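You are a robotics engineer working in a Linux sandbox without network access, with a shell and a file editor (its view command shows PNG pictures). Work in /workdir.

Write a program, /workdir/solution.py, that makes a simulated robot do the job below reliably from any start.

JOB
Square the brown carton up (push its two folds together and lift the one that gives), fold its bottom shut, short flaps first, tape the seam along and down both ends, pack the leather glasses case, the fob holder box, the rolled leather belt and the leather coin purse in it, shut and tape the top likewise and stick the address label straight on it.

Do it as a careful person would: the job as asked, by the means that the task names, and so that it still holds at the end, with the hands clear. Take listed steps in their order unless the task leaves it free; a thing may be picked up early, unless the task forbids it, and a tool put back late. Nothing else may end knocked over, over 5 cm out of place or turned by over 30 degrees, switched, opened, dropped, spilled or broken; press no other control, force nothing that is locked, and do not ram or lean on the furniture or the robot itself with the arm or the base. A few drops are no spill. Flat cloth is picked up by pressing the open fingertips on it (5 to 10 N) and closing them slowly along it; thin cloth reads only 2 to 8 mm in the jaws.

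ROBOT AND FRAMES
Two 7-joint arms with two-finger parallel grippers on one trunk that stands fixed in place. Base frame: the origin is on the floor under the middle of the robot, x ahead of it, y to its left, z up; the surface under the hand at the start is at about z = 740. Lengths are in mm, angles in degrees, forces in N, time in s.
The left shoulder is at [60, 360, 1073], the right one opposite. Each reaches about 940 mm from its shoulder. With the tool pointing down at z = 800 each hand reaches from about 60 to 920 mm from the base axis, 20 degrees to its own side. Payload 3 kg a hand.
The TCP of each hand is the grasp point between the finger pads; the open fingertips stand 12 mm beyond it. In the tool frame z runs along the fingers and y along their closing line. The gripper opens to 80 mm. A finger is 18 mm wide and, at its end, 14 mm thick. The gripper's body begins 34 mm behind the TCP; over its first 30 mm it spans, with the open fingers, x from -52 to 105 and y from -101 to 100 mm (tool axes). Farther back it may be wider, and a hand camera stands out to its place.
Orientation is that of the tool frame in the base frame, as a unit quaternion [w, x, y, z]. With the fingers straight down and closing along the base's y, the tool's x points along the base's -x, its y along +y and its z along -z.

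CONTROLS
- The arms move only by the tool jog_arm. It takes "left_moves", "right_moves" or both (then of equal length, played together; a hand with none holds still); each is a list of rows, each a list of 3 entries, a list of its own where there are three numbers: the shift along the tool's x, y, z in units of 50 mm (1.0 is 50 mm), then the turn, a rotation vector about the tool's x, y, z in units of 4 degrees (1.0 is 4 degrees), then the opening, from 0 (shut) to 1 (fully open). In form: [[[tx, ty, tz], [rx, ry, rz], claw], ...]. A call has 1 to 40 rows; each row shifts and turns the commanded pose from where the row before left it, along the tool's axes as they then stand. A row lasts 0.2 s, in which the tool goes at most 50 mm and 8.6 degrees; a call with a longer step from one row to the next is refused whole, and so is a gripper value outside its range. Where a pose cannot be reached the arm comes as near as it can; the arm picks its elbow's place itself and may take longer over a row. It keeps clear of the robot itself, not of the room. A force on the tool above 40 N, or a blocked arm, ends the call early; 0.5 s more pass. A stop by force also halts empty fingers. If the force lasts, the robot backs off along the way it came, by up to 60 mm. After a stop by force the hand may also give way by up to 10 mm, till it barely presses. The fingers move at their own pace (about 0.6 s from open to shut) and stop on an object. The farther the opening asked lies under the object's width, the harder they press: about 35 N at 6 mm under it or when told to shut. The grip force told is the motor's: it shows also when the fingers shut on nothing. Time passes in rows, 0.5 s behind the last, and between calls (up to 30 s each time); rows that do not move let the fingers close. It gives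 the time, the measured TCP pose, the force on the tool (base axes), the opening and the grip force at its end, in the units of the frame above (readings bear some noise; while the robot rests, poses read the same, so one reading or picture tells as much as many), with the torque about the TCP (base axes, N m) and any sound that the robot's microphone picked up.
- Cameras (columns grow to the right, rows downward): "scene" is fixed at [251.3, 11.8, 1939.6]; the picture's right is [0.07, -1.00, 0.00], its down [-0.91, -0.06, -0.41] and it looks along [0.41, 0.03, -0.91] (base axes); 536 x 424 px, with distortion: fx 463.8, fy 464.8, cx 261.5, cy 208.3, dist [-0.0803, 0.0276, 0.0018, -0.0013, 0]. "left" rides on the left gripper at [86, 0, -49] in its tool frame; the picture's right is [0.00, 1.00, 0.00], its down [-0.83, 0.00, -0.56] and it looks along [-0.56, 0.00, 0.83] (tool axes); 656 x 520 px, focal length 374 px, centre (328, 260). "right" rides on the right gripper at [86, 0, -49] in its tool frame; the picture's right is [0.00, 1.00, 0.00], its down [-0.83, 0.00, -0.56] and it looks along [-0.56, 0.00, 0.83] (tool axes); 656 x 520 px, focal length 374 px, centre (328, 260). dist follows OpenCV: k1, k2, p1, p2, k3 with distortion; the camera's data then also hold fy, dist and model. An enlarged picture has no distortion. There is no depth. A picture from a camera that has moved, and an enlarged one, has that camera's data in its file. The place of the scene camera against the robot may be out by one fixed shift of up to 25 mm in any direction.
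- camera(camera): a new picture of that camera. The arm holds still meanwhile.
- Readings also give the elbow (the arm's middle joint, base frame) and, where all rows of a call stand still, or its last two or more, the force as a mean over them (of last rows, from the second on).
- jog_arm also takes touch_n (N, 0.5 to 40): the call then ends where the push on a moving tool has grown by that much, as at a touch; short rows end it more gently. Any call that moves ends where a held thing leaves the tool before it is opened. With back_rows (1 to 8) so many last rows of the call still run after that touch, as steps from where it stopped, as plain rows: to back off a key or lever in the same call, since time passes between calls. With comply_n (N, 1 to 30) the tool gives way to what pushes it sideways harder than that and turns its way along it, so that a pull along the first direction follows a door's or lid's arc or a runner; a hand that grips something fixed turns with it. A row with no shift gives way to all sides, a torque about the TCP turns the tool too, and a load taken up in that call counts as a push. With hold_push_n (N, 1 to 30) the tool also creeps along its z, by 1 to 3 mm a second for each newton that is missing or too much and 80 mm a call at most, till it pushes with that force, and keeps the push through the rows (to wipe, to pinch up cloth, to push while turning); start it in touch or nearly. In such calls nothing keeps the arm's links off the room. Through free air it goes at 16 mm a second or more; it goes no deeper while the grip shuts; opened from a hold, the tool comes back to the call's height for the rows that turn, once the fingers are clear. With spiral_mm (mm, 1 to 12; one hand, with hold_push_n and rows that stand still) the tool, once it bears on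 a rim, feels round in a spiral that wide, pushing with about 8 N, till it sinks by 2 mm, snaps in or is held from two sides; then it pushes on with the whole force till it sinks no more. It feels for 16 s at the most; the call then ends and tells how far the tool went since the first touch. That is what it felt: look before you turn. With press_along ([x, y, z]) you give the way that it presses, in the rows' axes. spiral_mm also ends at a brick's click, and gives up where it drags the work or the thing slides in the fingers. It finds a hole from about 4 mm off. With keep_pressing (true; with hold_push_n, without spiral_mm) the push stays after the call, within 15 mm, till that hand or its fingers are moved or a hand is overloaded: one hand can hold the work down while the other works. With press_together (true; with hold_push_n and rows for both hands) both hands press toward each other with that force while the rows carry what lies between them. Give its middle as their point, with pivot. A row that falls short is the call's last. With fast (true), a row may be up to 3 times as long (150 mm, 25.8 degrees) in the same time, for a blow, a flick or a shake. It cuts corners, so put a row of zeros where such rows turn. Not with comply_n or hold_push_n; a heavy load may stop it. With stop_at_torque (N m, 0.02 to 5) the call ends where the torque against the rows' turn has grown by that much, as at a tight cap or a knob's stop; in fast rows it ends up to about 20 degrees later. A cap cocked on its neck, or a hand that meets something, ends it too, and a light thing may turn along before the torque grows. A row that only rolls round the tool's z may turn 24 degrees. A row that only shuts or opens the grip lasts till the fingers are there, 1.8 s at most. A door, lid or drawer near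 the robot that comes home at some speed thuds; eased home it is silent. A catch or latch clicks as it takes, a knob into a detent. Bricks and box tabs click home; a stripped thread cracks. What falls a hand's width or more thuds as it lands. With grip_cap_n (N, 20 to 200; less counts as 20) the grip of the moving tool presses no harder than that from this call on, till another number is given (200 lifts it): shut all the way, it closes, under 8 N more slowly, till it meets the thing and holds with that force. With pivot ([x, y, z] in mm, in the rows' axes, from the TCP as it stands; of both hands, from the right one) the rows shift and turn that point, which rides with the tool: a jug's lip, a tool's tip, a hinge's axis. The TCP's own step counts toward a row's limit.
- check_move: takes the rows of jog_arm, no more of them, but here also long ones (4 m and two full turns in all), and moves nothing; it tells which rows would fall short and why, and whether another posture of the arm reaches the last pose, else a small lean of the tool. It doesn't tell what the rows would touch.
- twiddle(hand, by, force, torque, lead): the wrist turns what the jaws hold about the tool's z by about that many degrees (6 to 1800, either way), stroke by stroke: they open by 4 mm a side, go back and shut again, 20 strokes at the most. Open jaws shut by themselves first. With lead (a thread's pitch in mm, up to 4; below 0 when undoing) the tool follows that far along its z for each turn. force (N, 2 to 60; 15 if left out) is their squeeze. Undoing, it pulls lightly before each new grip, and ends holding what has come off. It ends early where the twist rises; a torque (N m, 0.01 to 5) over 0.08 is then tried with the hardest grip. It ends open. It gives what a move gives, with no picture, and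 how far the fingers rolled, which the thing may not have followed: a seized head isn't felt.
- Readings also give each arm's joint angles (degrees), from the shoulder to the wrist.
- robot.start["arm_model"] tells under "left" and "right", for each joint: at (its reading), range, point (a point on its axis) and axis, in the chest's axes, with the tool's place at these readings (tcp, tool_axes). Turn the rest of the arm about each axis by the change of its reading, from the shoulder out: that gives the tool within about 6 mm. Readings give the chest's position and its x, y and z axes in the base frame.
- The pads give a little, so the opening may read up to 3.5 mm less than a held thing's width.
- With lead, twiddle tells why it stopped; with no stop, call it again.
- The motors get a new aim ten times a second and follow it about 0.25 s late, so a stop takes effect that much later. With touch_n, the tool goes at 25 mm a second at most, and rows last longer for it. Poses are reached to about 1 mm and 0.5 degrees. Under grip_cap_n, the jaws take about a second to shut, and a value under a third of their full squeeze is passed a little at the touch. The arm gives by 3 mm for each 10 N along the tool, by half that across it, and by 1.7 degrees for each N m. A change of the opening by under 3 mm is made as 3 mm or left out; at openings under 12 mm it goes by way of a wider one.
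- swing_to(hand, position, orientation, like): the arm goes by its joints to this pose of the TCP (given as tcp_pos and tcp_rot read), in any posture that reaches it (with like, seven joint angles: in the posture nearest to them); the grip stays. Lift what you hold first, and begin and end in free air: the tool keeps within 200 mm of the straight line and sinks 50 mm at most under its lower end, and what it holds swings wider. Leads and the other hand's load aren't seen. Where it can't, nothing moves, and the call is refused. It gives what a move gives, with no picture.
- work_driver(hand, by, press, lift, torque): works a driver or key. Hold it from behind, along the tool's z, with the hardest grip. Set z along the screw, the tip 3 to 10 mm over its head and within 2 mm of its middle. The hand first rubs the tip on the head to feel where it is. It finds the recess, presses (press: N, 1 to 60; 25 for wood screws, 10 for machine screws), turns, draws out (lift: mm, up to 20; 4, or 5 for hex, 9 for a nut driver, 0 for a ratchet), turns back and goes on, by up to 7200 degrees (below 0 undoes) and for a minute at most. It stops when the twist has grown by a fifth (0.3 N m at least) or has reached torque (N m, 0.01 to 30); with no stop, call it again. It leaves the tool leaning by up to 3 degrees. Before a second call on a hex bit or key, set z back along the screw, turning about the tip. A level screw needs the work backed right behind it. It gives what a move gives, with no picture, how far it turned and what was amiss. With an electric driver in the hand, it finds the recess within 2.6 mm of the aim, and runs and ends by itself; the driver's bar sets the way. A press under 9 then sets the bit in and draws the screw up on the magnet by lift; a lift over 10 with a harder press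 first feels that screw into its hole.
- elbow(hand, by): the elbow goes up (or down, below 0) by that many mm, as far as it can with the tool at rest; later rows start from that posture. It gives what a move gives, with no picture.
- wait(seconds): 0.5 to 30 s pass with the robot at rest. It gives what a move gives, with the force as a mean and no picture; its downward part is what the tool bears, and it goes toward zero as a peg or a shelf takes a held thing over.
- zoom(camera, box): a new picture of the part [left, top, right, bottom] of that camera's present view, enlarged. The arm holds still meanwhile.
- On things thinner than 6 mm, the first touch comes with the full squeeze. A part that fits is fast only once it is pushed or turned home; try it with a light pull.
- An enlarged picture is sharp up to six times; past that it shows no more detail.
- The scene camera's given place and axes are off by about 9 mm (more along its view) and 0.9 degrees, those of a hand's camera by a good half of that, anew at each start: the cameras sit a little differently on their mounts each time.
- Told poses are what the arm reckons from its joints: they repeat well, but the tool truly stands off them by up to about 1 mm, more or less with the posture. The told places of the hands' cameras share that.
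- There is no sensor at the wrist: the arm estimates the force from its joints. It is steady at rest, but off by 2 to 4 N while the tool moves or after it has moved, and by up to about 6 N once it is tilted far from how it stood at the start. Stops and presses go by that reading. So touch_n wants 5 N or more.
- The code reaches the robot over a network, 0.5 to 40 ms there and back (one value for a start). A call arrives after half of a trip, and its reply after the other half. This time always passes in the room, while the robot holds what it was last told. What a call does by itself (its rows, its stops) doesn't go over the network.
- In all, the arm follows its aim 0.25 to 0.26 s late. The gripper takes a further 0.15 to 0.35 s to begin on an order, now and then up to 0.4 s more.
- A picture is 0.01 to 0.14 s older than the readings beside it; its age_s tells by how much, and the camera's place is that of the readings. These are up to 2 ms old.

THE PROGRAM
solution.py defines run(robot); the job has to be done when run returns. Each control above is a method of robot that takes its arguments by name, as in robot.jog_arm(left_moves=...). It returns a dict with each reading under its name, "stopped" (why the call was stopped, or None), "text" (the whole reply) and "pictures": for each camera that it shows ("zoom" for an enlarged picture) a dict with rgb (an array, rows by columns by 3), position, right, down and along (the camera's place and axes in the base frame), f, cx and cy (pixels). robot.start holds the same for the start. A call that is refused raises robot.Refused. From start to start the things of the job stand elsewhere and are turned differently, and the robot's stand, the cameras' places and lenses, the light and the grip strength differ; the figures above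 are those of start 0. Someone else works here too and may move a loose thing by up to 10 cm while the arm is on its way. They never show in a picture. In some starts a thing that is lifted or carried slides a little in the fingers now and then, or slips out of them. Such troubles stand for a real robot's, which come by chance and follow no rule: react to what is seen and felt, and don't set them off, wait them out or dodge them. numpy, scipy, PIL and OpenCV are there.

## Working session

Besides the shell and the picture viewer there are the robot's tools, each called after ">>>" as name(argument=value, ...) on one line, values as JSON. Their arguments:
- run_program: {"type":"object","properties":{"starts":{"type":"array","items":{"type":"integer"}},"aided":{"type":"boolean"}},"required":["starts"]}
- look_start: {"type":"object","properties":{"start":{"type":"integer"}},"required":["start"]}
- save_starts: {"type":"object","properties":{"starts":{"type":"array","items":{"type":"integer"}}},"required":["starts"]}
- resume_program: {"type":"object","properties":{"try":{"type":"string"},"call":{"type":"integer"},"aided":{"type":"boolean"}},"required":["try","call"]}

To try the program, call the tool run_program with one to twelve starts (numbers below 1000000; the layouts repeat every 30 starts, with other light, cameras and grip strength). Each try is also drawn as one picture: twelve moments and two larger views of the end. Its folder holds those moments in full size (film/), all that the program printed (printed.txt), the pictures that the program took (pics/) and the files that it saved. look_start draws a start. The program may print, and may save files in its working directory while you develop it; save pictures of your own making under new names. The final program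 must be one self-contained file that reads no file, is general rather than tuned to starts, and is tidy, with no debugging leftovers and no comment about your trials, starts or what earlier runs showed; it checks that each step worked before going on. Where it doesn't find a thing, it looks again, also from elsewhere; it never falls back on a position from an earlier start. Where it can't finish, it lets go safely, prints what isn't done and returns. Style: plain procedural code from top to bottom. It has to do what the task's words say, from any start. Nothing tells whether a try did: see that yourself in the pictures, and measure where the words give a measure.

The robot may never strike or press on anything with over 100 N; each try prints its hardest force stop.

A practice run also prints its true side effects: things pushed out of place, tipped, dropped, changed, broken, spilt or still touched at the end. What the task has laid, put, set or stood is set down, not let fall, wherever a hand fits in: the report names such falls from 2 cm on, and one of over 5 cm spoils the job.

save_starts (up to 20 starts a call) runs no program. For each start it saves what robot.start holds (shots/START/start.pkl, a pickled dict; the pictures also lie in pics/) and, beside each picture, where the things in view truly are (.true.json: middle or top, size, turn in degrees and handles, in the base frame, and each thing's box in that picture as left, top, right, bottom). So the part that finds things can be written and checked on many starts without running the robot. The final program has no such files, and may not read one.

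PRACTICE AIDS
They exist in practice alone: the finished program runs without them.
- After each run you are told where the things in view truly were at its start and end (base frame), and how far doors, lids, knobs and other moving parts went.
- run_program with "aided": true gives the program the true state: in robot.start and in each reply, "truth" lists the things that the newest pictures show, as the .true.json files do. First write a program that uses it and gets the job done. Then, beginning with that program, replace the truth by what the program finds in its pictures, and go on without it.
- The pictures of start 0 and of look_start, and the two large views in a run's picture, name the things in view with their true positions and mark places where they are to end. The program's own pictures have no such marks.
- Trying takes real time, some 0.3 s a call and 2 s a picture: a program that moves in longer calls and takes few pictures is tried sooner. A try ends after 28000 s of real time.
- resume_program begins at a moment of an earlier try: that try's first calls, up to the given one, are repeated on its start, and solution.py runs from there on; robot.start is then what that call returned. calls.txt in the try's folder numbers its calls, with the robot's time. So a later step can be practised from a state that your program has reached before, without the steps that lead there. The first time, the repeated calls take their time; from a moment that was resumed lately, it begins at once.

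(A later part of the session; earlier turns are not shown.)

```bash
cd /workdir; cat src/2_cameras.py src/3_shapes.py src/4_vision.py
```

```text
# ---------------------------------------------------------------- cameras

def corrected(picture, fix):
    """The picture with its camera's place and axes set right by a shift and a turn in its mount."""
    mount = picture.mount
    return SimpleNamespace(**{**vars(picture), 'place': picture.told_place + mount @ fix[:3],
                              'axes': turn(mount @ fix[3:], 1) @ picture.told_axes})


def take(hand):
    """A picture of a hand's camera; it knows which of its parts the hands hide."""
    data = command('camera', camera=hand)['pictures'][hand]
    picture = SimpleNamespace(
        camera=hand, rgb=np.asarray(data['rgb'], np.uint8), f=data['f'], centre=vec(data['cx'], data['cy']),
        told_place=vec(*data['position']), mount=pose(hand)[1],
        told_axes=np.column_stack([unit(vec(*data[axis])) for axis in ('right', 'down', 'along')]),
        hands=[solid for other in SIDE for solid in hand_shape(other)[3 if other == hand else 0:]])
    return corrected(picture, bot.fix[hand])


def look_pose(target, yaw, distance, lean=0):
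    """Pose from which a hand camera, facing the heading yaw, has a point well clear of the fingers."""
    rotation = turn(heading(yaw - 90), lean) @ down(yaw)
    return target - rotation @ (vec(86, 0, -49) + distance * vec(-0.46, 0, 0.89)), rotation


def project(picture, points):
    seen = (points - picture.place) @ picture.axes
    return picture.centre + picture.f * seen[..., :2] / np.maximum(seen[..., 2:], 1)


def rays(picture, pixels):
    flat = (pixels - picture.centre) / picture.f
    return unit(np.concatenate([flat, np.ones_like(flat[..., :1])], -1) @ picture.axes.T)


def features(picture):
    grey = cv2.cvtColor(picture.rgb, cv2.COLOR_RGB2GRAY)
    grey = cv2.normalize(cv2.GaussianBlur(grey, (0, 0), 0.7), None, 0, 255, cv2.NORM_MINMAX)
    points, marks = cv2.SIFT_create(1500, contrastThreshold=0.015, enable_precise_upscale=True
                                    ).detectAndCompute(grey, None)
    return np.array([point.pt for point in points]), marks


def ray_gaps(a, b, pixels_a, pixels_b):
    """How far the rays of matched pixels miss each other (in pixels), and where they come closest."""
    u, v, base = rays(a, pixels_a), rays(b, pixels_b), b.place - a.place
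    normal = np.cross(u, v)
    size = np.linalg.norm(normal, axis=1) + 1e-9
    range_a = np.sum(np.cross(base, v) * normal, 1) / size ** 2
    range_b = np.sum(np.cross(base, u) * normal, 1) / size ** 2
    gaps = normal @ base / size / np.hypot(range_a / a.f, range_b / b.f)
    return gaps, a.place + u * range_a[:, None]


def fit_cameras(pictures):
    """Find the hand cameras' mounting errors, so that the rays of features seen twice meet."""
    found, pairs = [features(picture) for picture in pictures], []
    for i, j in combinations(range(len(pictures)), 2):
        if np.linalg.norm(pictures[i].place - pictures[j].place) < 60:
            continue
        matches = [best for best, second in cv2.BFMatcher().knnMatch(found[i][1], found[j][1], k=2)
                   if best.distance < 0.75 * second.distance]
        if len(matches) < 5:
            continue
        a, b = found[i][0][[m.queryIdx for m in matches]], found[j][0][[m.trainIdx for m in matches]]
        gaps, points = ray_gaps(pictures[i], pictures[j], a, b)
        keep = (abs(gaps) < 35) & (abs(points - vec(800, 0, 850)) < vec(400, 650, 220)).all(1)
        if keep.sum() >= 5:
            pairs.append((i, j, a[keep], b[keep]))
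    spread = np.repeat([5, 0.5, 5, 0.5], 3)

    def misses(fixes):
        fix = dict(zip(SIDE, fixes.reshape(2, 6)))
        views = [corrected(picture, fix[picture.camera]) for picture in pictures]
        return np.concatenate([ray_gaps(views[i], views[j], a, b)[0] for i, j, a, b in pairs]
                              + [0.5 * fixes / spread])

    fixes = np.zeros(12)
    for scale in (10, 3, 1):
        fixes = least_squares(misses, fixes, loss='cauchy', f_scale=scale, x_scale=spread, max_nfev=25).x
    bot.fix = dict(zip(SIDE, fixes.reshape(2, 6)))
    return np.sum(abs(misses(fixes)) < 1)


def calibrate_cameras():
    """Look at the table's things from several sides with each hand."""
    pictures = []
    for hand, side in SIDE.items():
        ready(hand)
    for hand, side in SIDE.items():
        for x, y, z, yaw, lean in ((660, 370, 980, 0, 0), (700, 370, 1000, 0, -25), (720, 420, 980, -75, 0),
                                   (720, 120, 1000, -20, 10), (700, 60, 1020, 10, -15), (720, 260, 980, 65, 0)):
            rotation = turn(heading(side * yaw - 90), lean) @ down(side * yaw)
            go(hand, (vec(x, side * y, z), rotation), rest=1)
            pictures.append(take(hand))
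        ready(hand)
    if fit_cameras(pictures) < 100:
        raise Failed('the cameras could not be matched to each other')
    return [corrected(picture, bot.fix[picture.camera]) for picture in pictures]


# ---------------------------------------------------------------- shapes
# A shape is a list of convex solids, each given by its corners.

LONG, WIDE, FLAP, CARD = 200.0, 140.0, 70.0, 3.5    # the carton's walls, flaps and thickness
LONG_HINGE, SHORT_HINGE = 48.0, 44.0                # the flaps' hinges from the walls' middle
UPRIGHT, BOTTOM_UP = TABLE + 50, TABLE + 119        # the height of the walls' middle
LID = 50.0                                          # a shut end's face above it
CORNERS = np.array([[i, j, k] for i in (-1, 1) for j in (-1, 1) for k in (0, 1)], float)


def block(length, width, low, high, x=0, y=0):
    return CORNERS * vec(length / 2, width / 2, high - low) + vec(x, y, low)


def drum(radius, low, high, x=0, y=0):
    return np.array([heading(angle) * radius + vec(x, y, z) for angle in range(0, 360, 20) for z in (low, high)])


def placed(shape, x, y, yaw):
    rotation = turn(Z, yaw).T
    return [solid @ rotation + vec(x, y, 0) for solid in shape]


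def tube(angle, upper, lower):
    """The carton about its middle, axis up and long walls along x, its walls meeting at an angle.

    upper and lower are each end's flaps (right, far, left, near), in degrees folded inward."""
    across = heading(angle)
    sides = [(-across * WIDE / 2, X, LONG), (X * LONG / 2, across, WIDE),
             (across * WIDE / 2, -X, LONG), (-X * LONG / 2, -across, WIDE)]
    shape = []
    for k, (middle, along, size) in enumerate(sides):
        out, hinge = vec(along[1], -along[0], 0), SHORT_HINGE if k % 2 else LONG_HINGE
        shape.append(middle - hinge * Z + CORNERS @ [along * size / 2, out * CARD / 2, 2 * hinge * Z]
                     + out * CARD / 2)
        for way, fold in (Z, upper[k]), (-Z, lower[k]):
            reach, face = way * cos(fold) - out * sin(fold), out * cos(fold) + way * sin(fold)
            shape.append(middle + way * hinge + face * CARD / 2
                         + CORNERS @ [along * (size / 2 - 2), face * CARD / 2, reach * FLAP])
    return shape


def standing(level, x, y, yaw, angle, *flaps):
    """The carton on end: bottom up on its open top flaps, or upright on its shut bottom."""
    shape = tube(angle, flaps, [0 if level == BOTTOM_UP else 90] * 4)
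    return placed([solid + level * Z for solid in shape], x, y, yaw)


def lying(x, y, yaw, angle):
    """The carton on the long wall with its middle at (x, y), axis toward yaw, opened to the right."""
    axes = np.array([-Y, Z, -X])
    middle = heading(angle) * WIDE / 2 @ axes + (TABLE + CARD) * Z
    return placed([solid @ axes + middle for solid in tube(angle, [0] * 4, [0] * 4)], x, y, yaw)


def rounded(length, width, height, radius):
    bulges = [radius * (heading(a) * cos(b) + Z * sin(b)) for a in (0, 45, 90) for b in (0, 45, 90)]
    halves = [vec(length, width, height) / 2 - radius + bulge for bulge in bulges]
    return [np.vstack([block(2 * x, 2 * y, height / 2 - z, height / 2 + z) for x, y, z in halves])]


BOARD_TOP = TABLE + 6
LABEL_TOP = TABLE + 75
HUB = vec(35.3, 9.1, 29)        # the gun's hub and roller, from its middle
ROLLER = vec(142, -51, 0)
GUN_LEVEL = TABLE + 29


def thing(name, colour, shape, level, top, width=0, height=0, period=180, least=1.0):
    """A thing's shape stands on its level and is widest at top above it; least is the agreement that finds it."""
    return SimpleNamespace(name=name, colour=colour, shape=shape, level=level, top=top, width=width, height=height,
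                           period=period, least=least, at=None, home=None)


HANDLE = np.vstack([block(130, 22.3, -9, 9, -87.3, -17.3), block(124, 14.3, -14, 14, -87.3, -17.3)])
BOARD = thing('order board', 'not green', [block(290, 200, 0, 6)], TABLE, 6)
GUN = thing('tape gun', 'red', [drum(36.7, 28, 29, *HUB[:2]), HANDLE], GUN_LEVEL, 22, 24, period=360)
LABEL = thing('address label', 'white', [block(114, 76, 0, 0)], LABEL_TOP, 0)
CASE = thing('glasses case', 'red', rounded(146, 53, 29, 14), BOARD_TOP, 24, 52, 30, least=0.7)
FOB_BOX = thing('fob holder box', 'blue', [block(84, 51, 0, 24), block(88, 55, 24, 34)], BOARD_TOP, 26, 55, 34)
BOX_ON_SIDE = thing('fob holder box', 'blue', [block(88, 34, 0, 55)], BOARD_TOP - 3, 45, 34, 55)
BELT = thing('belt', 'dark brown', [drum(27.5, 23, 28)], BOARD_TOP, 27, 58, 28, period=10, least=0.7)
PURSE = thing('coin purse', 'tan', rounded(78, 55, 22, 10), BOARD_TOP, 16, 54, 22, least=0.7)
CARTON = SimpleNamespace(level=BOTTOM_UP, at=None)      # at: x, y, yaw, wall angle and the four upper flaps


def shape_at(item, x, y, yaw):
    return placed([solid + item.level * Z for solid in item.shape], x, y, yaw)


def hand_shape(hand):
    """A hand with its fingers and wrist, a little oversize, where it is now."""
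    place, rotation = pose(hand)
    half = opening(hand) / 2
    parts = [block(70, 215, -110, -30), block(50, 40, -90, -40, 88), drum(55, -260, -100)]
    for side in 1, -1:
        parts += [np.vstack([block(24, 20, 0, 15, 0, side * (half + 7)),
                             block(28, 32, -34, -15, 0, side * (half + 15))])]
    return [solid @ rotation.T + place for solid in parts]


# ---------------------------------------------------------------- finding things

def cover(picture, shape):
    """The pixels that a shape covers."""
    mask = np.zeros(picture.rgb.shape[:2], np.uint8)
    for solid in shape:
        pixels = np.clip(project(picture, solid), -4000, 4000)
        cv2.fillConvexPoly(mask, cv2.convexHull(np.int32(pixels * 16)), 1, shift=4)
    return mask


def tints(picture):
    """Each pixel's redness, blueness and lightness (log ratios) against the green table's."""
    logs = np.log(cv2.GaussianBlur(picture.rgb.astype(np.float32), (0, 0), 1.0) + 4)
    red, blue, light = logs[..., 0] - logs[..., 1], logs[..., 2] - logs[..., 1], logs[..., 1]
    green = (red + blue < -0.2) & (red < 0.02) & (blue < 0) & (light > 3.6)
    if green.mean() > 0.1 or picture.camera not in bot.green:
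        bot.green[picture.camera] = [np.median(layer[green]) for layer in (red, blue, light)]
    return [layer - table for layer, table in zip((red, blue, light), bot.green[picture.camera])]


def evidence(picture, colour, hidden=()):
    """How much each pixel speaks for (up to 1) or against (down to -1) a colour; 0 where it is hidden."""
    red, blue, light = tints(picture)
    if colour == 'brown':
        grey = np.clip((red - 0.08) / 0.06, 0, 1)
        score = np.clip((red - blue - 0.31) / 0.12, 0.6 * grey - 1, 1)
        score[(red > 0.8) | (red + blue < -0.15)] = -0.4
    elif colour == 'not green':
        score = (np.maximum(red, blue) - 0.17) / 0.08
    elif colour == 'red':
        score = np.minimum(red - 0.7, red + blue - 0.45) / 0.12
    elif colour == 'blue':
        score = np.minimum(blue - red - 0.05, blue - 0.15) / 0.1
    elif colour == 'dark brown':
        score = np.minimum(np.minimum(red + blue - 0.34, 0.75 - red), red - blue + 0.1) / 0.06
    elif colour == 'white':
        score = np.minimum(light - 0.1, 2 * (0.35 - red + blue)) / 0.15
    else:
        tan = cv2.GaussianBlur(red + 0.35 * blue, (0, 0), 1.5)
        board = cover(picture, shape_at(BOARD, *BOARD.at)) > cover(picture, standing(UPRIGHT, *CARTON.at))
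        wood = board & (red - blue > 0.35) & (red < 0.6)
        tan -= np.median(tan[wood]) if wood.sum() > 5000 else 0.26
        score = np.minimum(np.minimum(tan - 0.032, 0.13 - tan) / 0.02, (light + 0.25) / 0.1)
    return np.float32(np.clip(score, -1, 1) * (1 - cover(picture, [*picture.hands, *hidden])))


def agreement(views, shape):
    """The evidence inside a shape's outlines, less that just outside them; near 2 for a perfect match."""
    inside, outside = [], []
    for picture, score in views:
        mask = cover(picture, shape)
        reach = int(max(6, 5 * picture.f / max(80, np.linalg.norm(shape[0].mean(0) - picture.place))))
        rim = cv2.dilate(mask, np.ones((2 * reach + 1,) * 2)) - mask
        core = cv2.erode(mask, np.ones((2 * reach + 1,) * 2))
        inside.append(score[(mask > core) & (score != 0)])
        outside.append(score[(rim > 0) & (score != 0)])
    inside, outside = np.concatenate(inside), np.concatenate(outside)
    return inside.mean() - outside.mean() if min(len(inside), len(outside)) > 200 else 0.0


def mismatch(views, shape):
    """The evidence against a shape, summed over the pixels that it covers."""
    masks = [cover(picture, shape) for picture, _ in views]
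    return -sum(cv2.mean(score, mask)[0] * cv2.countNonZero(mask) for (_, score), mask in zip(views, masks))


def refine(views, model, values, steps):
    """Adjust the values that have a step, till the model's shape covers the most evidence."""
    values, steps = vec(*values), vec(*steps)
    free = np.eye(len(values))[steps > 0] * steps

    def cost(change):
        return mismatch(views, model(*(values + change @ free)))

    best = np.zeros(len(free))
    for size in 1, -0.4, 0.15:
        simplex = best + np.vstack([0 * best, size * np.eye(len(best))])
        best = minimize(cost, best, method='Nelder-Mead', options={
            'initial_simplex': simplex, 'xatol': 0.02, 'fatol': 1e9, 'maxfev': 80 * len(best)}).x
    return values + best @ free


def search(views, model, level, yaws, region):
    """The place and yaw in a region (x from, to, y from, to) at which a model's plan fits best."""
    cell, reach = 3.0, 75
    xs, ys = (np.arange(low, high + cell, cell) for low, high in (region[:2], region[2:]))
    grid = np.stack(np.meshgrid(xs[0] + cell * np.arange(-reach, len(xs) + reach),
                                ys[0] + cell * np.arange(-reach, len(ys) + reach), [level]), -1)[:, :, 0]
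    plan = sum(cv2.remap(cv2.blur(score, (3, 3)), np.float32(project(picture, grid)), None, cv2.INTER_LINEAR)
               for picture, score in views)
    best = -np.inf, None
    for yaw in yaws:
        mask = np.zeros((2 * reach + 1,) * 2, np.uint8)
        for solid in model(0, 0, yaw):
            cv2.fillConvexPoly(mask, cv2.convexHull(np.int32(np.round(solid[:, :2] / cell) + reach)), 1)
        rim = cv2.dilate(mask, np.ones((7, 7))) - mask
        scores = cv2.matchTemplate(plan, np.float32(mask / mask.sum() - 0.6 * rim / rim.sum()), cv2.TM_CCORR)
        _, top, _, (i, j) = cv2.minMaxLoc(scores)
        if top > best[0]:
            best = top, (xs[i], ys[j], yaw)
    return best[1]


def locate(item, pictures, region, hidden=()):
    """A thing's place and yaw from pictures, and how well its shape agrees with them."""
    views = [(picture, evidence(picture, item.colour, hidden)) for picture in pictures]

    def model(x, y, yaw):
        return shape_at(item, x, y, yaw)

    rough = search(views, model, item.level + item.top, range(-90, item.period - 90, 10), region)
    x, y, yaw = refine(views, model, rough, (5, 5, 5 * (item.period > 10)))
    return vec(x, y, wrap(yaw, item.period)), agreement(views, model(x, y, yaw))


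def see(item, pictures, region, hidden=()):
    """Take up a thing's place, if the pictures show it in a region. Tells whether they do."""
    at, quality = locate(item, pictures, region, hidden)
    seen = quality > item.least and region[0] < at[0] < region[1] and region[2] < at[1] < region[3]
    if seen:
        item.at = at
    return seen


def around(point, reach):
    return point[0] - reach, point[0] + reach, point[1] - reach, point[1] + reach


def survey():
    """Set the cameras right, and find the order board and the tape gun."""
    pictures = calibrate_cameras()
    for item, hand, place in (BOARD, LEFT, vec(730, 340, TABLE)), (GUN, RIGHT, vec(730, -290, TABLE)):
        views = [picture for picture in pictures if picture.camera == hand]
        for yaw in 0, -60, 40:
            if see(item, views, around(place, 190)):
                break
            go(hand, look_pose(place, SIDE[hand] * yaw, 420), rest=1)
            views = [take(hand)]
        else:
            raise Failed(f'the {item.name} was not found')
```

```bash
cd /workdir; cat src/5_erect.py src/8_label.py
```

```text
# ---------------------------------------------------------------- looking at the carton

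WORKPLACE = vec(648, -35, 0)        # where the carton stands, seam along x, while it is shut and taped


def carton_views(target, yaw):
    """Both hands look at the carton from their own sides."""
    withdraw()
    for hand, side in SIDE.items():
        swing(hand, look_pose(target, -side * yaw, 420), [20, 10, 0, 100, 0, 70, 20 - yaw])
    hidden = placed([block(296, 206, TABLE, TABLE + 40)], *BOARD.at)
    hidden += placed([drum(58, TABLE, TABLE + 60, *HUB[:2]), block(310, 60, TABLE, TABLE + 55, 0, -30)], *GUN.at)
    return [(picture, evidence(picture, 'brown', hidden)) for picture in map(take, SIDE)]


def find_lying():
    """Place, yaw and opening angle of the carton where it lies; None if it is not seen lying."""
    for target, yaw in (vec(680, 0, 790), 65), (vec(700, 0, 830), 35):
        views = carton_views(target, yaw)
        fits = []
        for guess in 2, 32:
            rough = search(views, lambda *at: lying(*at, guess), TABLE + WIDE * sin(guess) * 0.6 + 8,
                           range(-60, 61, 10), (540, 900, -100, 260))
            values = refine(views, lying, (*rough, guess), (8, 8, 4, 3))
            fits.append((agreement(views, lying(*values)), values))
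        quality, values = max(fits, key=lambda fit: fit[0])
        if quality > 1.1:
            return values
    return None


def find_standing(*guess):
    """Take up how the standing carton and its upper flaps are, starting from a guess or from how they were."""
    def model(*values):
        return standing(CARTON.level, *values)

    guess = guess or CARTON.at
    for yaw in 65, 35:
        views = carton_views(vec(*guess[:2], CARTON.level), yaw)
        for ways in [(0, 0)], [(x, y) for x in (-70, 0, 70) for y in (-70, 0, 70)]:
            fits = [refine(views, model, (guess[0] + x, guess[1] + y, *guess[2:]), (20, 20, 10, 8, 0, 0, 0, 0))
                    for x, y in ways]
            values = max(fits, key=lambda fit: agreement(views, model(*fit)))
            for flap in np.eye(8)[[4, 6, 5, 7]]:
                folds = values @ flap, -60, -30, 0, 30, 60, 90
                values = min((values + flap * (fold - folds[0]) for fold in folds),
                             key=lambda other: round(mismatch(views, model(*other)) / 150))
            values = refine(views, model, values, (4, 4, 2, 2, 8, 8, 8, 8))
            values[2], values[4:] = wrap(values[2], 180), np.minimum(values[4:], 90)
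            if agreement(views, model(*values)) > 1.2:
                CARTON.at = values
                return
    raise Failed('the standing carton was not found')


def long_flaps():
    return CARTON.at[[4, 6]]


def carton_axes(at=None):
    """The point under the carton's middle, and the directions along its seam and to the left of it."""
    x, y, yaw = (CARTON.at if at is None else at)[:3]
    return vec(x, y, 0), heading(yaw), heading(yaw + 90)


# ---------------------------------------------------------------- squaring the carton up

def slide_flat(at, goal):
    """Press a fingertip of each hand on the flat carton and take it to a goal (x, y, yaw)."""
    def fingers(part, height):
        x, y, yaw = at + (goal - at) * part
        return {hand: (*by_tip(vec(x, y, TABLE + height + thick) + across * heading(yaw + 90),
                               down(-SIDE[hand] * 90)), 0)
                for hand, across, thick in ((LEFT, 82, 8), (RIGHT, -105, 12))}

    move(**fingers(0, 60))
    move(**fingers(0, 7), step=12)
    move(**fingers(0, -5), step=2, rest=1)
    move(**in_step(fingers(part, -5) for part in np.linspace(0.2, 1, 5)), step=12)
    move(**fingers(1, 60), step=20)


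def push_folds(x, y, yaw, height):
    """Push the flat carton's folds together and lift the right one, met at a height, so that the tube opens."""
    ahead, left = heading(yaw), heading(yaw + 90)

    def fingers(angle, slide, press, lift=0):
        fixed = vec(x, y, TABLE + lift) - 12 * ahead + (LONG / 2 - slide) * left
        giving = fixed - (LONG + WIDE * cos(angle)) * left + (height + WIDE * (sin(angle) - sin(2))) * Z
        lean = np.interp(angle, [55, 78], [8, 18])
        return {LEFT: (*by_tip(fixed - press * left + (1.5 + 18 * sin(lean)) * Z,
                               turn(ahead, -lean) @ down(yaw - 90), x=-9), 0),
                RIGHT: (*by_tip(giving + press * left, turn(ahead, 8) @ down(yaw + 90), x=-9), 0)}

    def arc(*angles):
        return in_step(fingers(angle, np.interp(angle, [10, 60], [0, 125]), np.interp(angle, [8, 12, 30], [8, 4, 1]))
                       for angle in angles)

    def squeeze():
        return (lag(LEFT) - lag(RIGHT)) @ left

    move(**fingers(2, 0, -10, 40))
    move(**fingers(2, 0, -10, 14), step=10)
    move(**in_step([fingers(2, 0, -10), fingers(2, 0, -4)]), step=2)
    move(**arc(2), step=1)
    move(**arc(3, 5, 8), step=3)
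    if squeeze() > 6:
        move(**arc(12, 17, 22, 26, 31), step=6, sweep=2)
        if squeeze() < 9:
            move(**arc(*np.linspace(36, 78, 10)), step=6, sweep=2)
            move(**in_step(fingers(angle, np.interp(angle, [36, 60], [45, 125]), 0) for angle in range(72, 35, -6)),
                 step=8)
        else:
            move(**arc(26, 17, 8, 3), step=6)
    move(shifted(LEFT, 12 * left), shifted(RIGHT, -35 * left), step=6)


def stand_up(x, y, yaw, angle):
    """Pinch the upper bottom flap of the opened carton and tip the carton onto its far end."""
    height = WIDE * sin(angle) + 1.5 * CARD
    hinge = vec(x, y, TABLE + height) - LONG_HINGE * heading(yaw) - WIDE / 2 * cos(angle) * heading(yaw + 90)
    goal = vec(WORKPLACE[0] + height / 2, 0, 0)

    def holding(tilt, part, lift, back=0):
        course = yaw * (1 - part)
        along = heading(course) * cos(tilt) - Z * sin(tilt)
        place = (hinge + (goal - hinge) * part) * vec(1, 1, 0)
        place[2] = TABLE + (2 * LONG_HINGE + FLAP) * sin(tilt) + height * cos(tilt) + lift
        return place - along * (FLAP - 15 + back), tool(along, np.cross(heading(course + 90), along))

    bend = 10
    bend_lift = hinge[2] - holding(bend, 0, 0)[0][2] + (FLAP - 15) * sin(bend)
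    ready(LEFT)
    swing(RIGHT, holding(bend, 0, bend_lift + 130, 70), [54, 27, -6, 137, -126, 63, 78])
    go(RIGHT, (*holding(bend, 0, bend_lift - 5, 50), 0.55))
    go(RIGHT, holding(bend, 0, bend_lift - 3), step=12)
    grip(RIGHT, 0)
    if not pinches_card(RIGHT):
        raise Failed('the flap was missed')
    go(RIGHT, [holding(tilt, part, lift) for tilt, part, lift in
               ((12, 0, 8), (25, 0.1, 12), (40, 0.3, 12), (55, 0.5, 12), (70, 0.75, 12), (90, 1, 14))], step=15, sweep=4)
    go(RIGHT, holding(90, 1, -2), step=5, rest=2)
    grip(RIGHT, 0.4)
    go(RIGHT, shifted(RIGHT, 60 * Z), step=15)


def erect_carton():
    """Bring the flat carton between the board and the tape gun, open it where it lies and stand it bottom up."""
    goal = vec(612, min(shape_at(BOARD, *BOARD.at)[0][:, 1].min() - 36, 200) - LONG / 2, 0)
    heights = cycle((8.4, 7.3, 9.5))
    for _ in range(8):
        values = find_lying()
        if values is None or values[3] > 16:
            break
        if (abs(values[:3] - goal) > (10, 6, 3)).any():
            slide_flat(values[:3], goal)
        else:
            push_folds(*values[:3], next(heights))
    else:
        raise Failed('the carton did not open')
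    if values is not None:
        stand_up(*values)
    find_standing(WORKPLACE[0], 0, -90, 34, 0, 0, 0, 0)


def squeeze_standing():
    """Push the standing carton's two folds together, far beyond square, and hold them till the creases take."""
    x, y, yaw, angle = CARTON.at[:4]
    course = wrap(yaw + angle / 2 + 90, 180) - 90       # along the folds' bisector, to the right

    def fingers(now, part, gap, lift=0):
        middle = vec(x, y, 0) + (vec(WORKPLACE[0], 0, 0) - vec(x, y, 0)) * part + (BOTTOM_UP + 16 + lift) * Z
        way = course + (-90 - course) * part
        diagonal = LONG * heading(way - now / 2) + WIDE * heading(way + now / 2)
        moment = {}
        for hand, side in SIDE.items():
            along = side * heading(way) * cos(10) - Z * sin(10)
            point = middle - side * (diagonal / 2 + (2 + gap) * heading(way))
            moment[hand] = (*by_tip(point, tool(along, np.cross(along, Z)), x=9), 0)
        return moment

    for hand in SIDE:
        ready(hand)
        swing(hand, fingers(angle, 0, 60, 170)[hand], [5, 42, -5, 104, 88, 82, 33])
    move(**fingers(angle, 0, 25))
    move(**fingers(angle, 0, 0), step=8)
    move(**in_step(fingers(now, min(1, (now - angle) / 30), 0) for now in np.linspace(angle, 135, 16)[1:]), step=4)
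    command('wait', seconds=30)
    move(**in_step(fingers(now, 1, 0) for now in np.linspace(135, 80, 9)), step=6)
    move(**fingers(80, 1, 40), step=15)
    find_standing(WORKPLACE[0], 0, -138, 96, 0, 0, 0, 0)


def align():
    """Pinch both long flaps and set the open carton at the workplace, square and with its seam along x."""
    start = CARTON.at[:4]
    goal = vec(*WORKPLACE, 91.5 if CARTON.level == BOTTOM_UP else start[3])

    def pinch(part, height, claw):
        x, y, yaw, angle = start + (goal - start) * part
        offset = heading(yaw + angle) * WIDE / 2 + heading(yaw + 90) * CARD / 2 + heading(yaw) * 55
        return {hand: (vec(x, y, CARTON.level + LONG_HINGE + FLAP - 18 + height) + side * offset, down(yaw), claw)
                for hand, side in SIDE.items()}

    withdraw()
    move(**pinch(0, 70, 0.5))
    move(**pinch(0, 0, 0.5), step=15)
    move(**pinch(0, 0, 0), rest=3)
    if not all(map(pinches_card, SIDE)):
        raise Failed('a flap was missed')
    move(**in_step([pinch(part, 3, 0) for part in np.linspace(0, 1, 9)] + [pinch(1, -1, 0)]), step=10, sweep=4, rest=1)
    move(**pinch(1, -1, 0.5), rest=2)
    move(**pinch(1, 70, 0.5), step=20)
    find_standing(*goal, *CARTON.at[4:])


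def at_workplace():
    return (abs(CARTON.at[:3] - WORKPLACE) < (12, 15, 5)).all()


def set_square():
    """Align the open carton till it stands square at the workplace; a taped bottom keeps it square."""
    for _ in range(4):
        if at_workplace() and (CARTON.level == UPRIGHT or abs(CARTON.at[3] - 90.5) < 2.5):
            return
        align()
    raise Failed('the carton did not stay square')


def square_carton():
    """Crease the standing tube so that it springs back to square."""
    for _ in range(3):
        if CARTON.at[3] < 95:
            squeeze_standing()
    set_square()


# ---------------------------------------------------------------- labelling

FEEDER_PLACES = 600, 950, -580, -280
LABEL_ASIDE = 28            # from the seam to the label's middle


def at_tab(tip, along, at):
    """The hand's pose at the tab of a label that runs along a direction and was found at a place and yaw.

    The pads slope by 45 degrees. Between them the fingers are skewed, so that a turned feeder
    leaves the arm clear of the wall."""
    return by_tip(tip, tool(along - Z, along + Z) @ turn(Y, -0.4 * at[2]))


def on_label(at, back=0, up=0):
    """The hand's pose on the label's free tab, its pads in a plane through the peel bar."""
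    along = heading(at[2])
    return at_tab(vec(*at[:2], LABEL_TOP + 10 + up) - 33 * along - (6 + back) * unit(along - Z), along, at)


def peel_label():
    """Pinch the label's tab and draw the label off its feeder."""
    ready(LEFT)
    ready(RIGHT)
    for yaw in 0, -35, 35:
        go(RIGHT, look_pose(vec(770, -420, LABEL_TOP), yaw, 300), rest=1)
        if see(LABEL, [take(RIGHT)], FEEDER_PLACES):
            break
    else:
        raise Failed('the label was not found')
    swing(RIGHT, on_label(LABEL.at, 100, 90), [50, 60, -60, 110, 125, 35, -5])      # the elbow away from the wall
    for back in 100, 45, 45, 45:
        aimed = LABEL.at
        go(RIGHT, (*on_label(aimed, back), 0.7), step=25, rest=1)
        if not see(LABEL, [take(RIGHT)], FEEDER_PLACES):
            raise Failed('the label was lost from sight')
        if back == 45 and (abs(LABEL.at - aimed) < 2.5).all():
            break
    if not go(RIGHT, on_label(LABEL.at), step=5, touch_n=8):
        raise Failed('the hand touched the feeder')
    with suppress(Failed):          # the label is still stuck fast, and may jolt the closing fingers
        grip(RIGHT, 0, grip_cap_n=20)
    close_on(RIGHT, LABEL, grip_cap_n=200)
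    go(RIGHT, on_label(LABEL.at, 60), step=4)
    go(RIGHT, on_label(LABEL.at, 120, 60), step=15, rest=1)
    if see(LABEL, [take(RIGHT)], around(LABEL.at, 30)):
        bot.held[RIGHT] = None
        raise Failed('the label stayed on its feeder')


def stick_label():
    """Lay the label down from its far end, hold it while the fingers leave it, and press it on all over."""
    middle, seam, left = carton_axes()
    spot = middle + LABEL_ASIDE * left + (UPRIGHT + LID) * Z

    def laying(along, up, claw=0):
        return (*at_tab(spot + (along + 14.5) * seam + (up - 8.5) * Z, seam, LABEL.home), claw)

    def pressing(along, up, aside=0):
        rotation = turn(left, 15) @ tool(-Z, -left)
        return (*by_tip(spot + along * seam + aside * left + up * Z, rotation, x=9), 0.35)

    swing(RIGHT, laying(-30, 210), [10, 14, 22, 116, -72, 28, -175])
    go(RIGHT, laying(-10, 120), step=20, rest=2)
    go(RIGHT, [laying(along, up) for along, up in ((-10, 97), (-15, 87), (-30, 72), (-42, 52), (-50, 30))],
       step=4, rest=1)
    swing(LEFT, pressing(45, 200, 200), GUN_POSTURE)
    go(LEFT, [pressing(70, 60, 80), pressing(52, 14)], step=25)
    go(LEFT, pressing(48, -7), step=5, rest=1)
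    grip(RIGHT, 0.3)
    bot.held[RIGHT] = None
    go(RIGHT, [laying(-70, 30, 0.3), laying(-90, 40, 0.3), laying(-110, 60, 0.3)], step=4)
    go(RIGHT, [shifted(RIGHT, 20 * Z - 90 * left), (spot - 80 * seam + 170 * Z - 280 * left, down(180))])
    for along in 23, 0, -23, -46:
        go(LEFT, [pressing(along + 23, 12), pressing(along, 20), pressing(along, -6)], step=8, rest=1)
    go(LEFT, pressing(-46, 60), step=20)
    find_standing()
    if not labelled():
        raise Failed('the label does not lie straight on the carton')


def labelled():
    """Look whether the label lies on the carton's top, along the seam."""
    ready(LEFT)
    LABEL.level = UPRIGHT + LID
    for yaw in 0, -50:
        go(LEFT, look_pose(vec(*CARTON.at[:2], LABEL.level), yaw, 260, -10), rest=1)
        if see(LABEL, [take(LEFT)], around(CARTON.at, 70)):
            return abs(LABEL.at[2] - CARTON.at[2]) < 4
    return False
```

```bash
cd /workdir; cat src/6a_flaps.py src/6b_tape.py
```

```text
# ---------------------------------------------------------------- moving the shut carton

SQUEEZE = -7                # the fingertips' gap to the walls when they hold the carton


def clamping(at, height, gap, roll, lean=14):
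    """Poses of both hands with their open fingertips at the carton's long walls."""
    middle, seam, left = carton_axes(at)
    moment = {}
    for hand, side in SIDE.items():
        rotation = turn(seam, side * lean) @ turn(left, roll) @ tool(-side * left, side * seam)
        point = middle + height * Z + side * (WIDE / 2 + CARD + gap + 9 * sin(lean)) * left
        moment[hand] = (*by_tip(point, rotation), 1)
    return moment


def shift_carton(goal):
    """Take the carton between both hands to a goal (x, y, yaw); the hands stay beside it."""
    start, height, roll = CARTON.at[:3], CARTON.level + 29, 180 * (CARTON.level == UPRIGHT)
    ready(LEFT)
    ready(RIGHT)
    swing(LEFT, clamping(start, 960, 60, roll)[LEFT], [-3, 55, 15, 80, 52, 75, roll - 130])
    swing(RIGHT, clamping(start, 960, 60, roll)[RIGHT], [1, 36, 19, 115, 105, 43, roll - 150])
    move(**clamping(start, height, 15, roll))
    move(**in_step(clamping(at, height + lift, gap, roll) for at, lift, gap in
                   ((start, 0, SQUEEZE), (start, 8, SQUEEZE), (goal, 8, SQUEEZE), (goal, 0, SQUEEZE), (goal, 0, 6))),
         step=6, sweep=2)


def turn_over():
    """Roll the carton upright between both hands, and spread its long top flaps."""
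    if CARTON.level == BOTTOM_UP:
        start, low = vec(WORKPLACE[0], -3, 0), BOTTOM_UP - 20
        shift_carton(start)
        move(**clamping(start, low, 6, 0), step=15)
        move(**clamping(start, low, SQUEEZE, 0), step=4, rest=1)
        if (lag(LEFT) - lag(RIGHT))[1] < 4:
            raise Failed('the carton was not between the hands')
        move(**in_step([clamping(start, low + 40, SQUEEZE, 0), clamping(start, 925, SQUEEZE, 0, 0)]), step=15, sweep=4)
        move(**in_step(clamping(start, 925, SQUEEZE, roll, 0) for roll in (60, 120, 180)), sweep=6)
        CARTON.level, CARTON.at = UPRIGHT, vec(*WORKPLACE, 90, 0, 0, 0, 0)
        move(**in_step([clamping(WORKPLACE, 880, SQUEEZE, 180, 0), clamping(WORKPLACE, UPRIGHT + 50, SQUEEZE, 180)]),
             step=12, sweep=4)
        move(**clamping(WORKPLACE, UPRIGHT + 19, SQUEEZE, 180), step=5, rest=1)
        move(**clamping(WORKPLACE, UPRIGHT + 19, 12, 180), step=6)
        move(**clamping(WORKPLACE, 980, 40, 180))
        find_standing()
    if long_flaps().max() > -45:
        set_square()
        spread_flaps(-122)
    if long_flaps().max() > -45:
        raise Failed('the top flaps did not stay spread')


# ---------------------------------------------------------------- folding the flaps
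# At a flap, a fingertip's place is (inward, up) from the flap's hinge.

def at_long_flaps(inward, up, lean):
    """Poses of both hands' shut fingertips, each at the long flap on its side."""
    middle, seam, left = carton_axes()
    moment = {}
    for hand, side in SIDE.items():
        point = middle + side * (WIDE / 2 - inward) * left - 20 * seam + (CARTON.level + LONG_HINGE + up) * Z
        moment[hand] = (*by_tip(point, tool(-Z * cos(lean) - side * left * sin(lean), side * seam)), 0)
    return moment


def spread_flaps(most):
    """Bend both long flaps outward to an angle."""
    def tips(fold):
        radius = np.interp(-fold, [0, 90, 125], [55, 48, 42])
        return at_long_flaps(radius * sin(fold) + 9 * cos(fold), radius * cos(fold) - 4 * sin(fold), 20)

    inside = 22 + FLAP * sin(np.clip(long_flaps().max(), 0, 12))
    withdraw()
    move(**at_long_flaps(inside, 110, 20))
    move(**at_long_flaps(inside, 55, 20), step=12)
    move(**in_step(map(tips, np.linspace(0, most, 6))), step=6)
    move(**in_step([tips(most / 2), at_long_flaps(-15, 130, 20)]), step=15)
    CARTON.at[[4, 6]] = most / 2
    find_standing()


def raise_flaps(most):
    """Bend both spread flaps inward to an angle."""
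    def tips(fold):
        return at_long_flaps(54 * sin(fold) - 11 * cos(fold), 54 * cos(fold) + 8 * sin(fold), 30)

    withdraw()
    move(**in_step([at_long_flaps(-92, 100, 30), at_long_flaps(-90, 12, 30)]), step=25)
    move(**in_step(map(tips, np.linspace(-70, most, 6))), step=6)
    move(**in_step([tips(-20), at_long_flaps(-55, 60, 30), at_long_flaps(-55, 130, 30)]), step=12)
    CARTON.at[[4, 6]] = -8
    find_standing()


def stand_flaps():
    """Make both long flaps rest about upright, where the short ones pass between them."""
    most = 19
    for _ in range(6):
        if long_flaps().max() > (8 if CARTON.level == BOTTOM_UP else 0):
            spread_flaps(-55)
            most -= 6
        elif long_flaps().min() < -15:
            raise_flaps(most)
            most += max(0, -1.3 * (7 + long_flaps().max()))
        else:
            return
    raise Failed('the long flaps did not stay upright')


def on_short_flaps(along, up, aside=27):
    """Pose of the left hand with an open finger over each short flap."""
    middle, seam, left = carton_axes()
    point = middle + aside * left + along * seam + (CARTON.level + SHORT_HINGE + up) * Z
    return (*by_tip(point, turn(seam, -14) @ tool(-Z, seam)), 1)


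def fold_short_flaps():
    """Each hand bends one short flap beyond level with one finger; then the left hand takes over both."""
    middle, seam, left = carton_axes()
    depth = {LEFT: 10, RIGHT: 1} if CARTON.level == UPRIGHT else {LEFT: 14, RIGHT: 14}     # contents are in the way

    def fingers(inward, up, lean=0, sink=0, aside=0):
        moment = {}
        for hand, end, roll in (LEFT, -1, -15), (RIGHT, 1, 20):
            point = middle + end * (LONG / 2 - inward) * seam + aside * left
            point[2] = CARTON.level + SHORT_HINGE + up + 9 * sin(abs(roll)) - sink * depth[hand]
            rotation = turn(seam, roll) @ turn(left, -lean * (end > 0)) @ tool(-Z, -end * seam)
            moment[hand] = (*by_tip(point, rotation, y=47), 1)
        return moment

    withdraw()
    move(**fingers(-28, 105, 15))
    move(**fingers(-28, 42, 15), step=25)
    move(**in_step([fingers(-9, 42, 12), fingers(10, 36, 8), fingers(24, 20, 3), fingers(30, 1), fingers(31, -2, sink=1)]),
         step=6, rest=1)
    move(fingers(30, -3)[LEFT], [fingers(22, 32)[RIGHT], fingers(22, 32, aside=-30)[RIGHT]], step=10)
    go(RIGHT, fingers(28, -4, aside=-30)[RIGHT], step=5)
    go(LEFT, fingers(24, 30)[LEFT], step=10)
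    go(LEFT, [fingers(15, 75, aside=15)[LEFT], on_short_flaps(-16, 75), on_short_flaps(-16, 48)], step=25)
    go(LEFT, [on_short_flaps(-8, 32), on_short_flaps(-2, 14), on_short_flaps(0, -2 - depth[RIGHT] * 0.7)], step=5, rest=1)
    go(RIGHT, [fingers(22, 30, aside=-30)[RIGHT], fingers(0, 105, 10, aside=-30)[RIGHT]], step=20)


def on_long_flap(hand, fold, press=3):
    """Pose of a hand that bears on the edge of its long flap, so that the push also holds the carton to the table."""
    middle, seam, left = carton_axes()
    side = SIDE[hand]
    point = middle + side * (WIDE / 2 + CARD / 2 * cos(fold) - FLAP * sin(fold)) * left + (18 - 24 * side) * seam
    point[2] = CARTON.level + LONG_HINGE + FLAP * cos(fold) + np.interp(fold, [0, 60, 90], [0, CARD, CARD + 5])
    rotation = tool(-Z * cos(28) - side * left * sin(28), side * seam)
    return (*by_tip(point + press * rotation[:, 2], rotation, x=-2), 0)


def start_long_flap(hand, fold):
    """Come down on a flap's edge, rather outside than inside it, and fold it half way."""
    folds = np.linspace(fold - 3, 41, 6)
    go(hand, [on_long_flap(hand, folds[0], -50), on_long_flap(hand, folds[0], -12)], step=25)
    go(hand, [on_long_flap(hand, now) for now in folds], step=4)


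def crease_long_flap(hand):
    """Press a half-shut flap down, and keep it so till its crease takes."""
    go(hand, [on_long_flap(hand, fold) for fold in (50, 60, 70, 80, 90)] + [on_long_flap(hand, 90, 8)], step=4)
    if lag(hand)[2] > 11:
        raise Failed('a long flap did not go down')
    command('wait', seconds=30)


def leave_long_flap(hand):
    go(hand, [on_long_flap(hand, fold, -4) for fold in (75, 60, 45, 30)] + [on_long_flap(hand, 15, -45)], step=10)


def shut_end():
    """Fold the short flaps, then the right and the left long one; a hand holds each till the next lies over it."""
    if long_flaps()[0] < 20:
        if CARTON.level == UPRIGHT:
            find_standing()
        stand_flaps()
        set_square()
        fold_short_flaps()
        start_long_flap(RIGHT, long_flaps()[0])
        go(LEFT, [on_short_flaps(0, 18, 30), on_short_flaps(0, 45, 46), on_short_flaps(0, 100, 54)], step=20)
    else:
        start_long_flap(RIGHT, long_flaps()[0])
    go(LEFT, on_long_flap(LEFT, min(0, long_flaps()[1]), -60), step=20)
    crease_long_flap(RIGHT)
    start_long_flap(LEFT, min(41, long_flaps()[1]))
    leave_long_flap(RIGHT)
    crease_long_flap(LEFT)
    leave_long_flap(LEFT)
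    find_standing(*CARTON.at[:4], 45, 88, 45, 88)
    if long_flaps().min() < 25:
        raise Failed('the long flaps did not stay folded')


# ---------------------------------------------------------------- taping

GUN_GRIP = vec(-38, -18, 0), tool(vec(sin(25), 0, -cos(25)), -Y)    # the hand's pose in the gun's frame
GUN_POSTURE = [10, 10, 1, 115, 0, 50, -170]


def on_gun(at, back=0):
    """The hand's pose on the gun where it lies, or so far back along the fingers."""
    rotation = turn(Z, at[2])
    place = vec(at[0], at[1], GUN_LEVEL) + rotation @ (GUN_GRIP[0] - back * GUN_GRIP[1][:, 2])
    return place, rotation @ GUN_GRIP[1]


def with_roller(point, seam, lean):
    """The hand's pose that has the gun's roller at a point, its handle leaning toward the robot."""
    ahead, side = -Z * cos(lean) + seam * sin(lean), Z * sin(lean) + seam * cos(lean)
    axes = np.column_stack([ahead, side, np.cross(ahead, side)])
    return point + axes @ (GUN_GRIP[0] - ROLLER), axes @ GUN_GRIP[1]


def held_hub():
    """The pixels of the held gun's red hub in the hand's camera; they change if the gun slides."""
    picture, (place, rotation) = take(RIGHT), pose(RIGHT)
    hub = cover(picture, [(GUN.shape[0] - GUN_GRIP[0]) @ GUN_GRIP[1] @ rotation.T + place])
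    red, green, blue = cv2.GaussianBlur(picture.rgb, (0, 0), 2).transpose(2, 0, 1).astype(int)
    return (red - green > 3 * abs(green - blue)) & (cv2.dilate(hub, np.ones((101, 101))) > 0)


def gun_slid(hub):
    return (held_hub() != hub).sum() > 7000


def find_gun():
    place, rotation = on_gun(vec(*GUN.at[:2], 0), 260)
    withdraw()
    ready(LEFT)
    swing(RIGHT, (place, rotation), GUN_POSTURE)
    for aside in vec(0, 0, 0), vec(-40, 90, 60), vec(60, -60, 60):
        go(RIGHT, (place + aside, rotation, 0.7), rest=1)
        if see(GUN, [take(RIGHT)], around(GUN.at, 220)):
            return
    raise Failed('the tape gun was not found')


def pick_gun():
    """Follow the gun while the hand comes down, and lift it by its handle. Gives its hub's pixels."""
    for back in 130, 80, 80, 80:
        aimed = GUN.at
        go(RIGHT, on_gun(aimed, back), rest=1)
        if not see(GUN, [take(RIGHT)], around(aimed, 120)):
            raise Failed('the tape gun was lost from sight')
        if back == 80 and (abs(GUN.at - aimed) < 4).all():
            break
    go(RIGHT, on_gun(GUN.at, 45), step=25)
    if not go(RIGHT, on_gun(GUN.at), step=6, touch_n=15):
        raise Failed('the hand met something on its way to the tape gun')
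    close_on(RIGHT, GUN)
    hub = held_hub()
    go(RIGHT, [shifted(RIGHT, 25 * Z), shifted(RIGHT, 60 * Z - 25 * X)], step=10)
    go(RIGHT, shifted(RIGHT, 170 * Z), step=20)
    return hub


def put_gun_back():
    """Lay the gun down where it was first taken from; fetch it there if it has slipped out elsewhere."""
    if not holds(RIGHT):
        find_gun()
        if (abs(GUN.at - GUN.home) > (20, 20, 12)).any():
            pick_gun()
    else:
        swing(RIGHT, with_roller(vec(600, -270, 980), X, 0), [0, 7, 0, 108, 65, 88, -117])
    if holds(RIGHT):
        place, rotation = on_gun(GUN.home)
        go(RIGHT, [(place + 220 * Z - 25 * X, rotation), (place + 70 * Z - 25 * X, rotation)], step=30)
        go(RIGHT, (place + 45 * Z, rotation), step=12)
        go(RIGHT, (place - 10 * Z, rotation), step=4, touch_n=10)
        grip(RIGHT, 0.6)
        go(RIGHT, on_gun(GUN.home, 120), step=25)
        GUN.at = GUN.home
    bot.held[RIGHT] = None


def lay_tape(hub):
    """Roll tape up the far wall, along the seam and down the near wall, and cut it there.

    The left hand holds the flaps down, first across the seam ahead of the roller and then beside it."""
    middle, seam, left = carton_axes()
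    top, wall = CARTON.level + LID, LONG / 2 + CARD
    rest, handle = np.clip(long_flaps().min() - 3, 15, 75), opening(RIGHT)

    def roller(along, up, lean=0):
        return with_roller(middle + along * seam + (top + up) * Z, seam, lean)

    def across(up, claw, aside=0):
        point = middle - 70 * seam + aside * left + (top + up) * Z
        return (*by_tip(point, turn(left, -12) @ tool(-Z, left), x=9), claw)

    def edge(fold):
        return WIDE / 2 + CARD * cos(fold) - FLAP * sin(fold)

    def closing(fold):
        """The fingers follow the flaps' edges inward as they press them down."""
        half = np.clip(edge(fold) - max(edge(rest) - 40, -5), 8, 40)
        return across((FLAP - max(0, half - edge(fold)) / sin(fold)) * cos(fold) + 2 * sin(fold) - 3, half / 40)

    def beside(up, aside=0):
        point = middle - 10 * seam + (62 + aside) * left + (top + up) * Z
        return (*by_tip(point, tool(-Z * cos(33) - left * sin(33), seam), x=9), 1)

    go(RIGHT, with_roller(vec(740, -190, top + 30), seam, 10))
    go(LEFT, [across(120, 1), across(FLAP * cos(rest) + 12, 1)])
    go(LEFT, [closing(fold) for fold in np.linspace(rest, 85, 12)] + [across(-9, 0.2)], step=4, rest=1)
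    if not 1 < lag(LEFT)[2] < 14:
        raise Failed('the flaps were not felt shut')
    go(RIGHT, [roller(wall + 25, 20, 10), roller(wall + 20, -46)], rest=1)
    if gun_slid(hub):
        raise Failed('the tape gun slid in the fingers')
    for gap in 0, -4, -8:
        if hears('rip', RIGHT, roller(wall + gap, -46), step=3, rest=2):
            break
    else:
        raise Failed('the tape did not catch on the far wall')
    go(RIGHT, [roller(wall + along, up) for along, up in
               ((gap, -12), (3, 3), (0, 14), (-7, 11), (-12, 8), (-45, 8))], step=4)
    go(LEFT, [across(40, 0.2), across(70, 1, 200), beside(60, 120), beside(20)], step=30)
    go(LEFT, beside(-9), step=6, rest=1)
    go(RIGHT, [roller(-20, 8, 25), roller(-96, 8, 40)], step=6, sweep=3)
    go(RIGHT, [roller(-wall - gap, up, lean) for gap, up, lean in
               ((10, 8, 43), (24, 4, 46), (20, -6, 50), (8, -7, 53), (-2, -9, 53), (-5, -16, 53))],
       step=3, sweep=1.5, rest=1)
    sag = 5 + 6 * max(0, opening(RIGHT) - handle)       # the gun yields by prying the fingers open
    go(RIGHT, roller(-wall + 5, sag - 46, 53), step=3, rest=1)
    cutting = (3, -38, 48), (7, -41, 40), (45, -44, 40), (80, -44, 25), (120, -44, 5)
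    if not hears('snap', RIGHT, [roller(-wall - gap, up, lean) for gap, up, lean in cutting], step=8, sweep=2.5):
        raise Failed('the tape was not cut')
    go(RIGHT, roller(-wall - 90, 40, 5), step=25)
    go(LEFT, [beside(40), beside(120, 200)], step=30)


def taped(depth):
    """Look whether tape covers the seam, and each end wall down to a depth."""
    middle, seam, left = carton_axes()
    top, end = middle + (CARTON.level + LID) * Z, (LONG / 2 + CARD) * seam

    def contrast(picture, spot):
        red, blue, _ = tints(picture)
        strip = np.float32(project(picture, spot + np.outer([-15, -10, 10, 15, -46, -38, 38, 46], left)))
        orange = cv2.remap(red - blue, strip[None], None, cv2.INTER_LINEAR)[0]
        return np.median(orange[:4]) - np.median(orange[4:])

    withdraw()
    swing(RIGHT, (vec(680, -240, 1050), down(180)), GUN_POSTURE)
    go(RIGHT, look_pose(top + end - 30 * Z, 180, 230), rest=1)
    far = take(RIGHT)
    go(RIGHT, (vec(660, -260, CLEAR), down(180)))
    ready(LEFT)
    go(LEFT, look_pose(top - end - 10 * Z, 0, 270, 15), rest=1)
    near = take(LEFT)
    found = [max(contrast(far, top + along * seam), contrast(near, top + along * seam)) for along in range(-90, 91, 20)]
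    found += [contrast(picture, top + side * end - spot * Z)
              for picture, side in ((far, 1), (near, -1)) for spot in (14, 32, depth)]
    return min(found) > 0.2


def tape_end():
    """Tape the upper end shut, and once more where the tape falls short."""
    for depth in 52, 52, 52, 32, 32:
        if long_flaps().min() > 80 and taped(depth):
            return
        if not (abs(CARTON.at[:3] - WORKPLACE) < (20, 20, 7)).all():
            shift_carton(WORKPLACE)
            find_standing(*WORKPLACE, *CARTON.at[3:])
        find_gun()
        lay_tape(pick_gun())
        put_gun_back()
        find_standing(*CARTON.at[:4], 90, 90, 90, 90)
    raise Failed('the tape did not go on')
```

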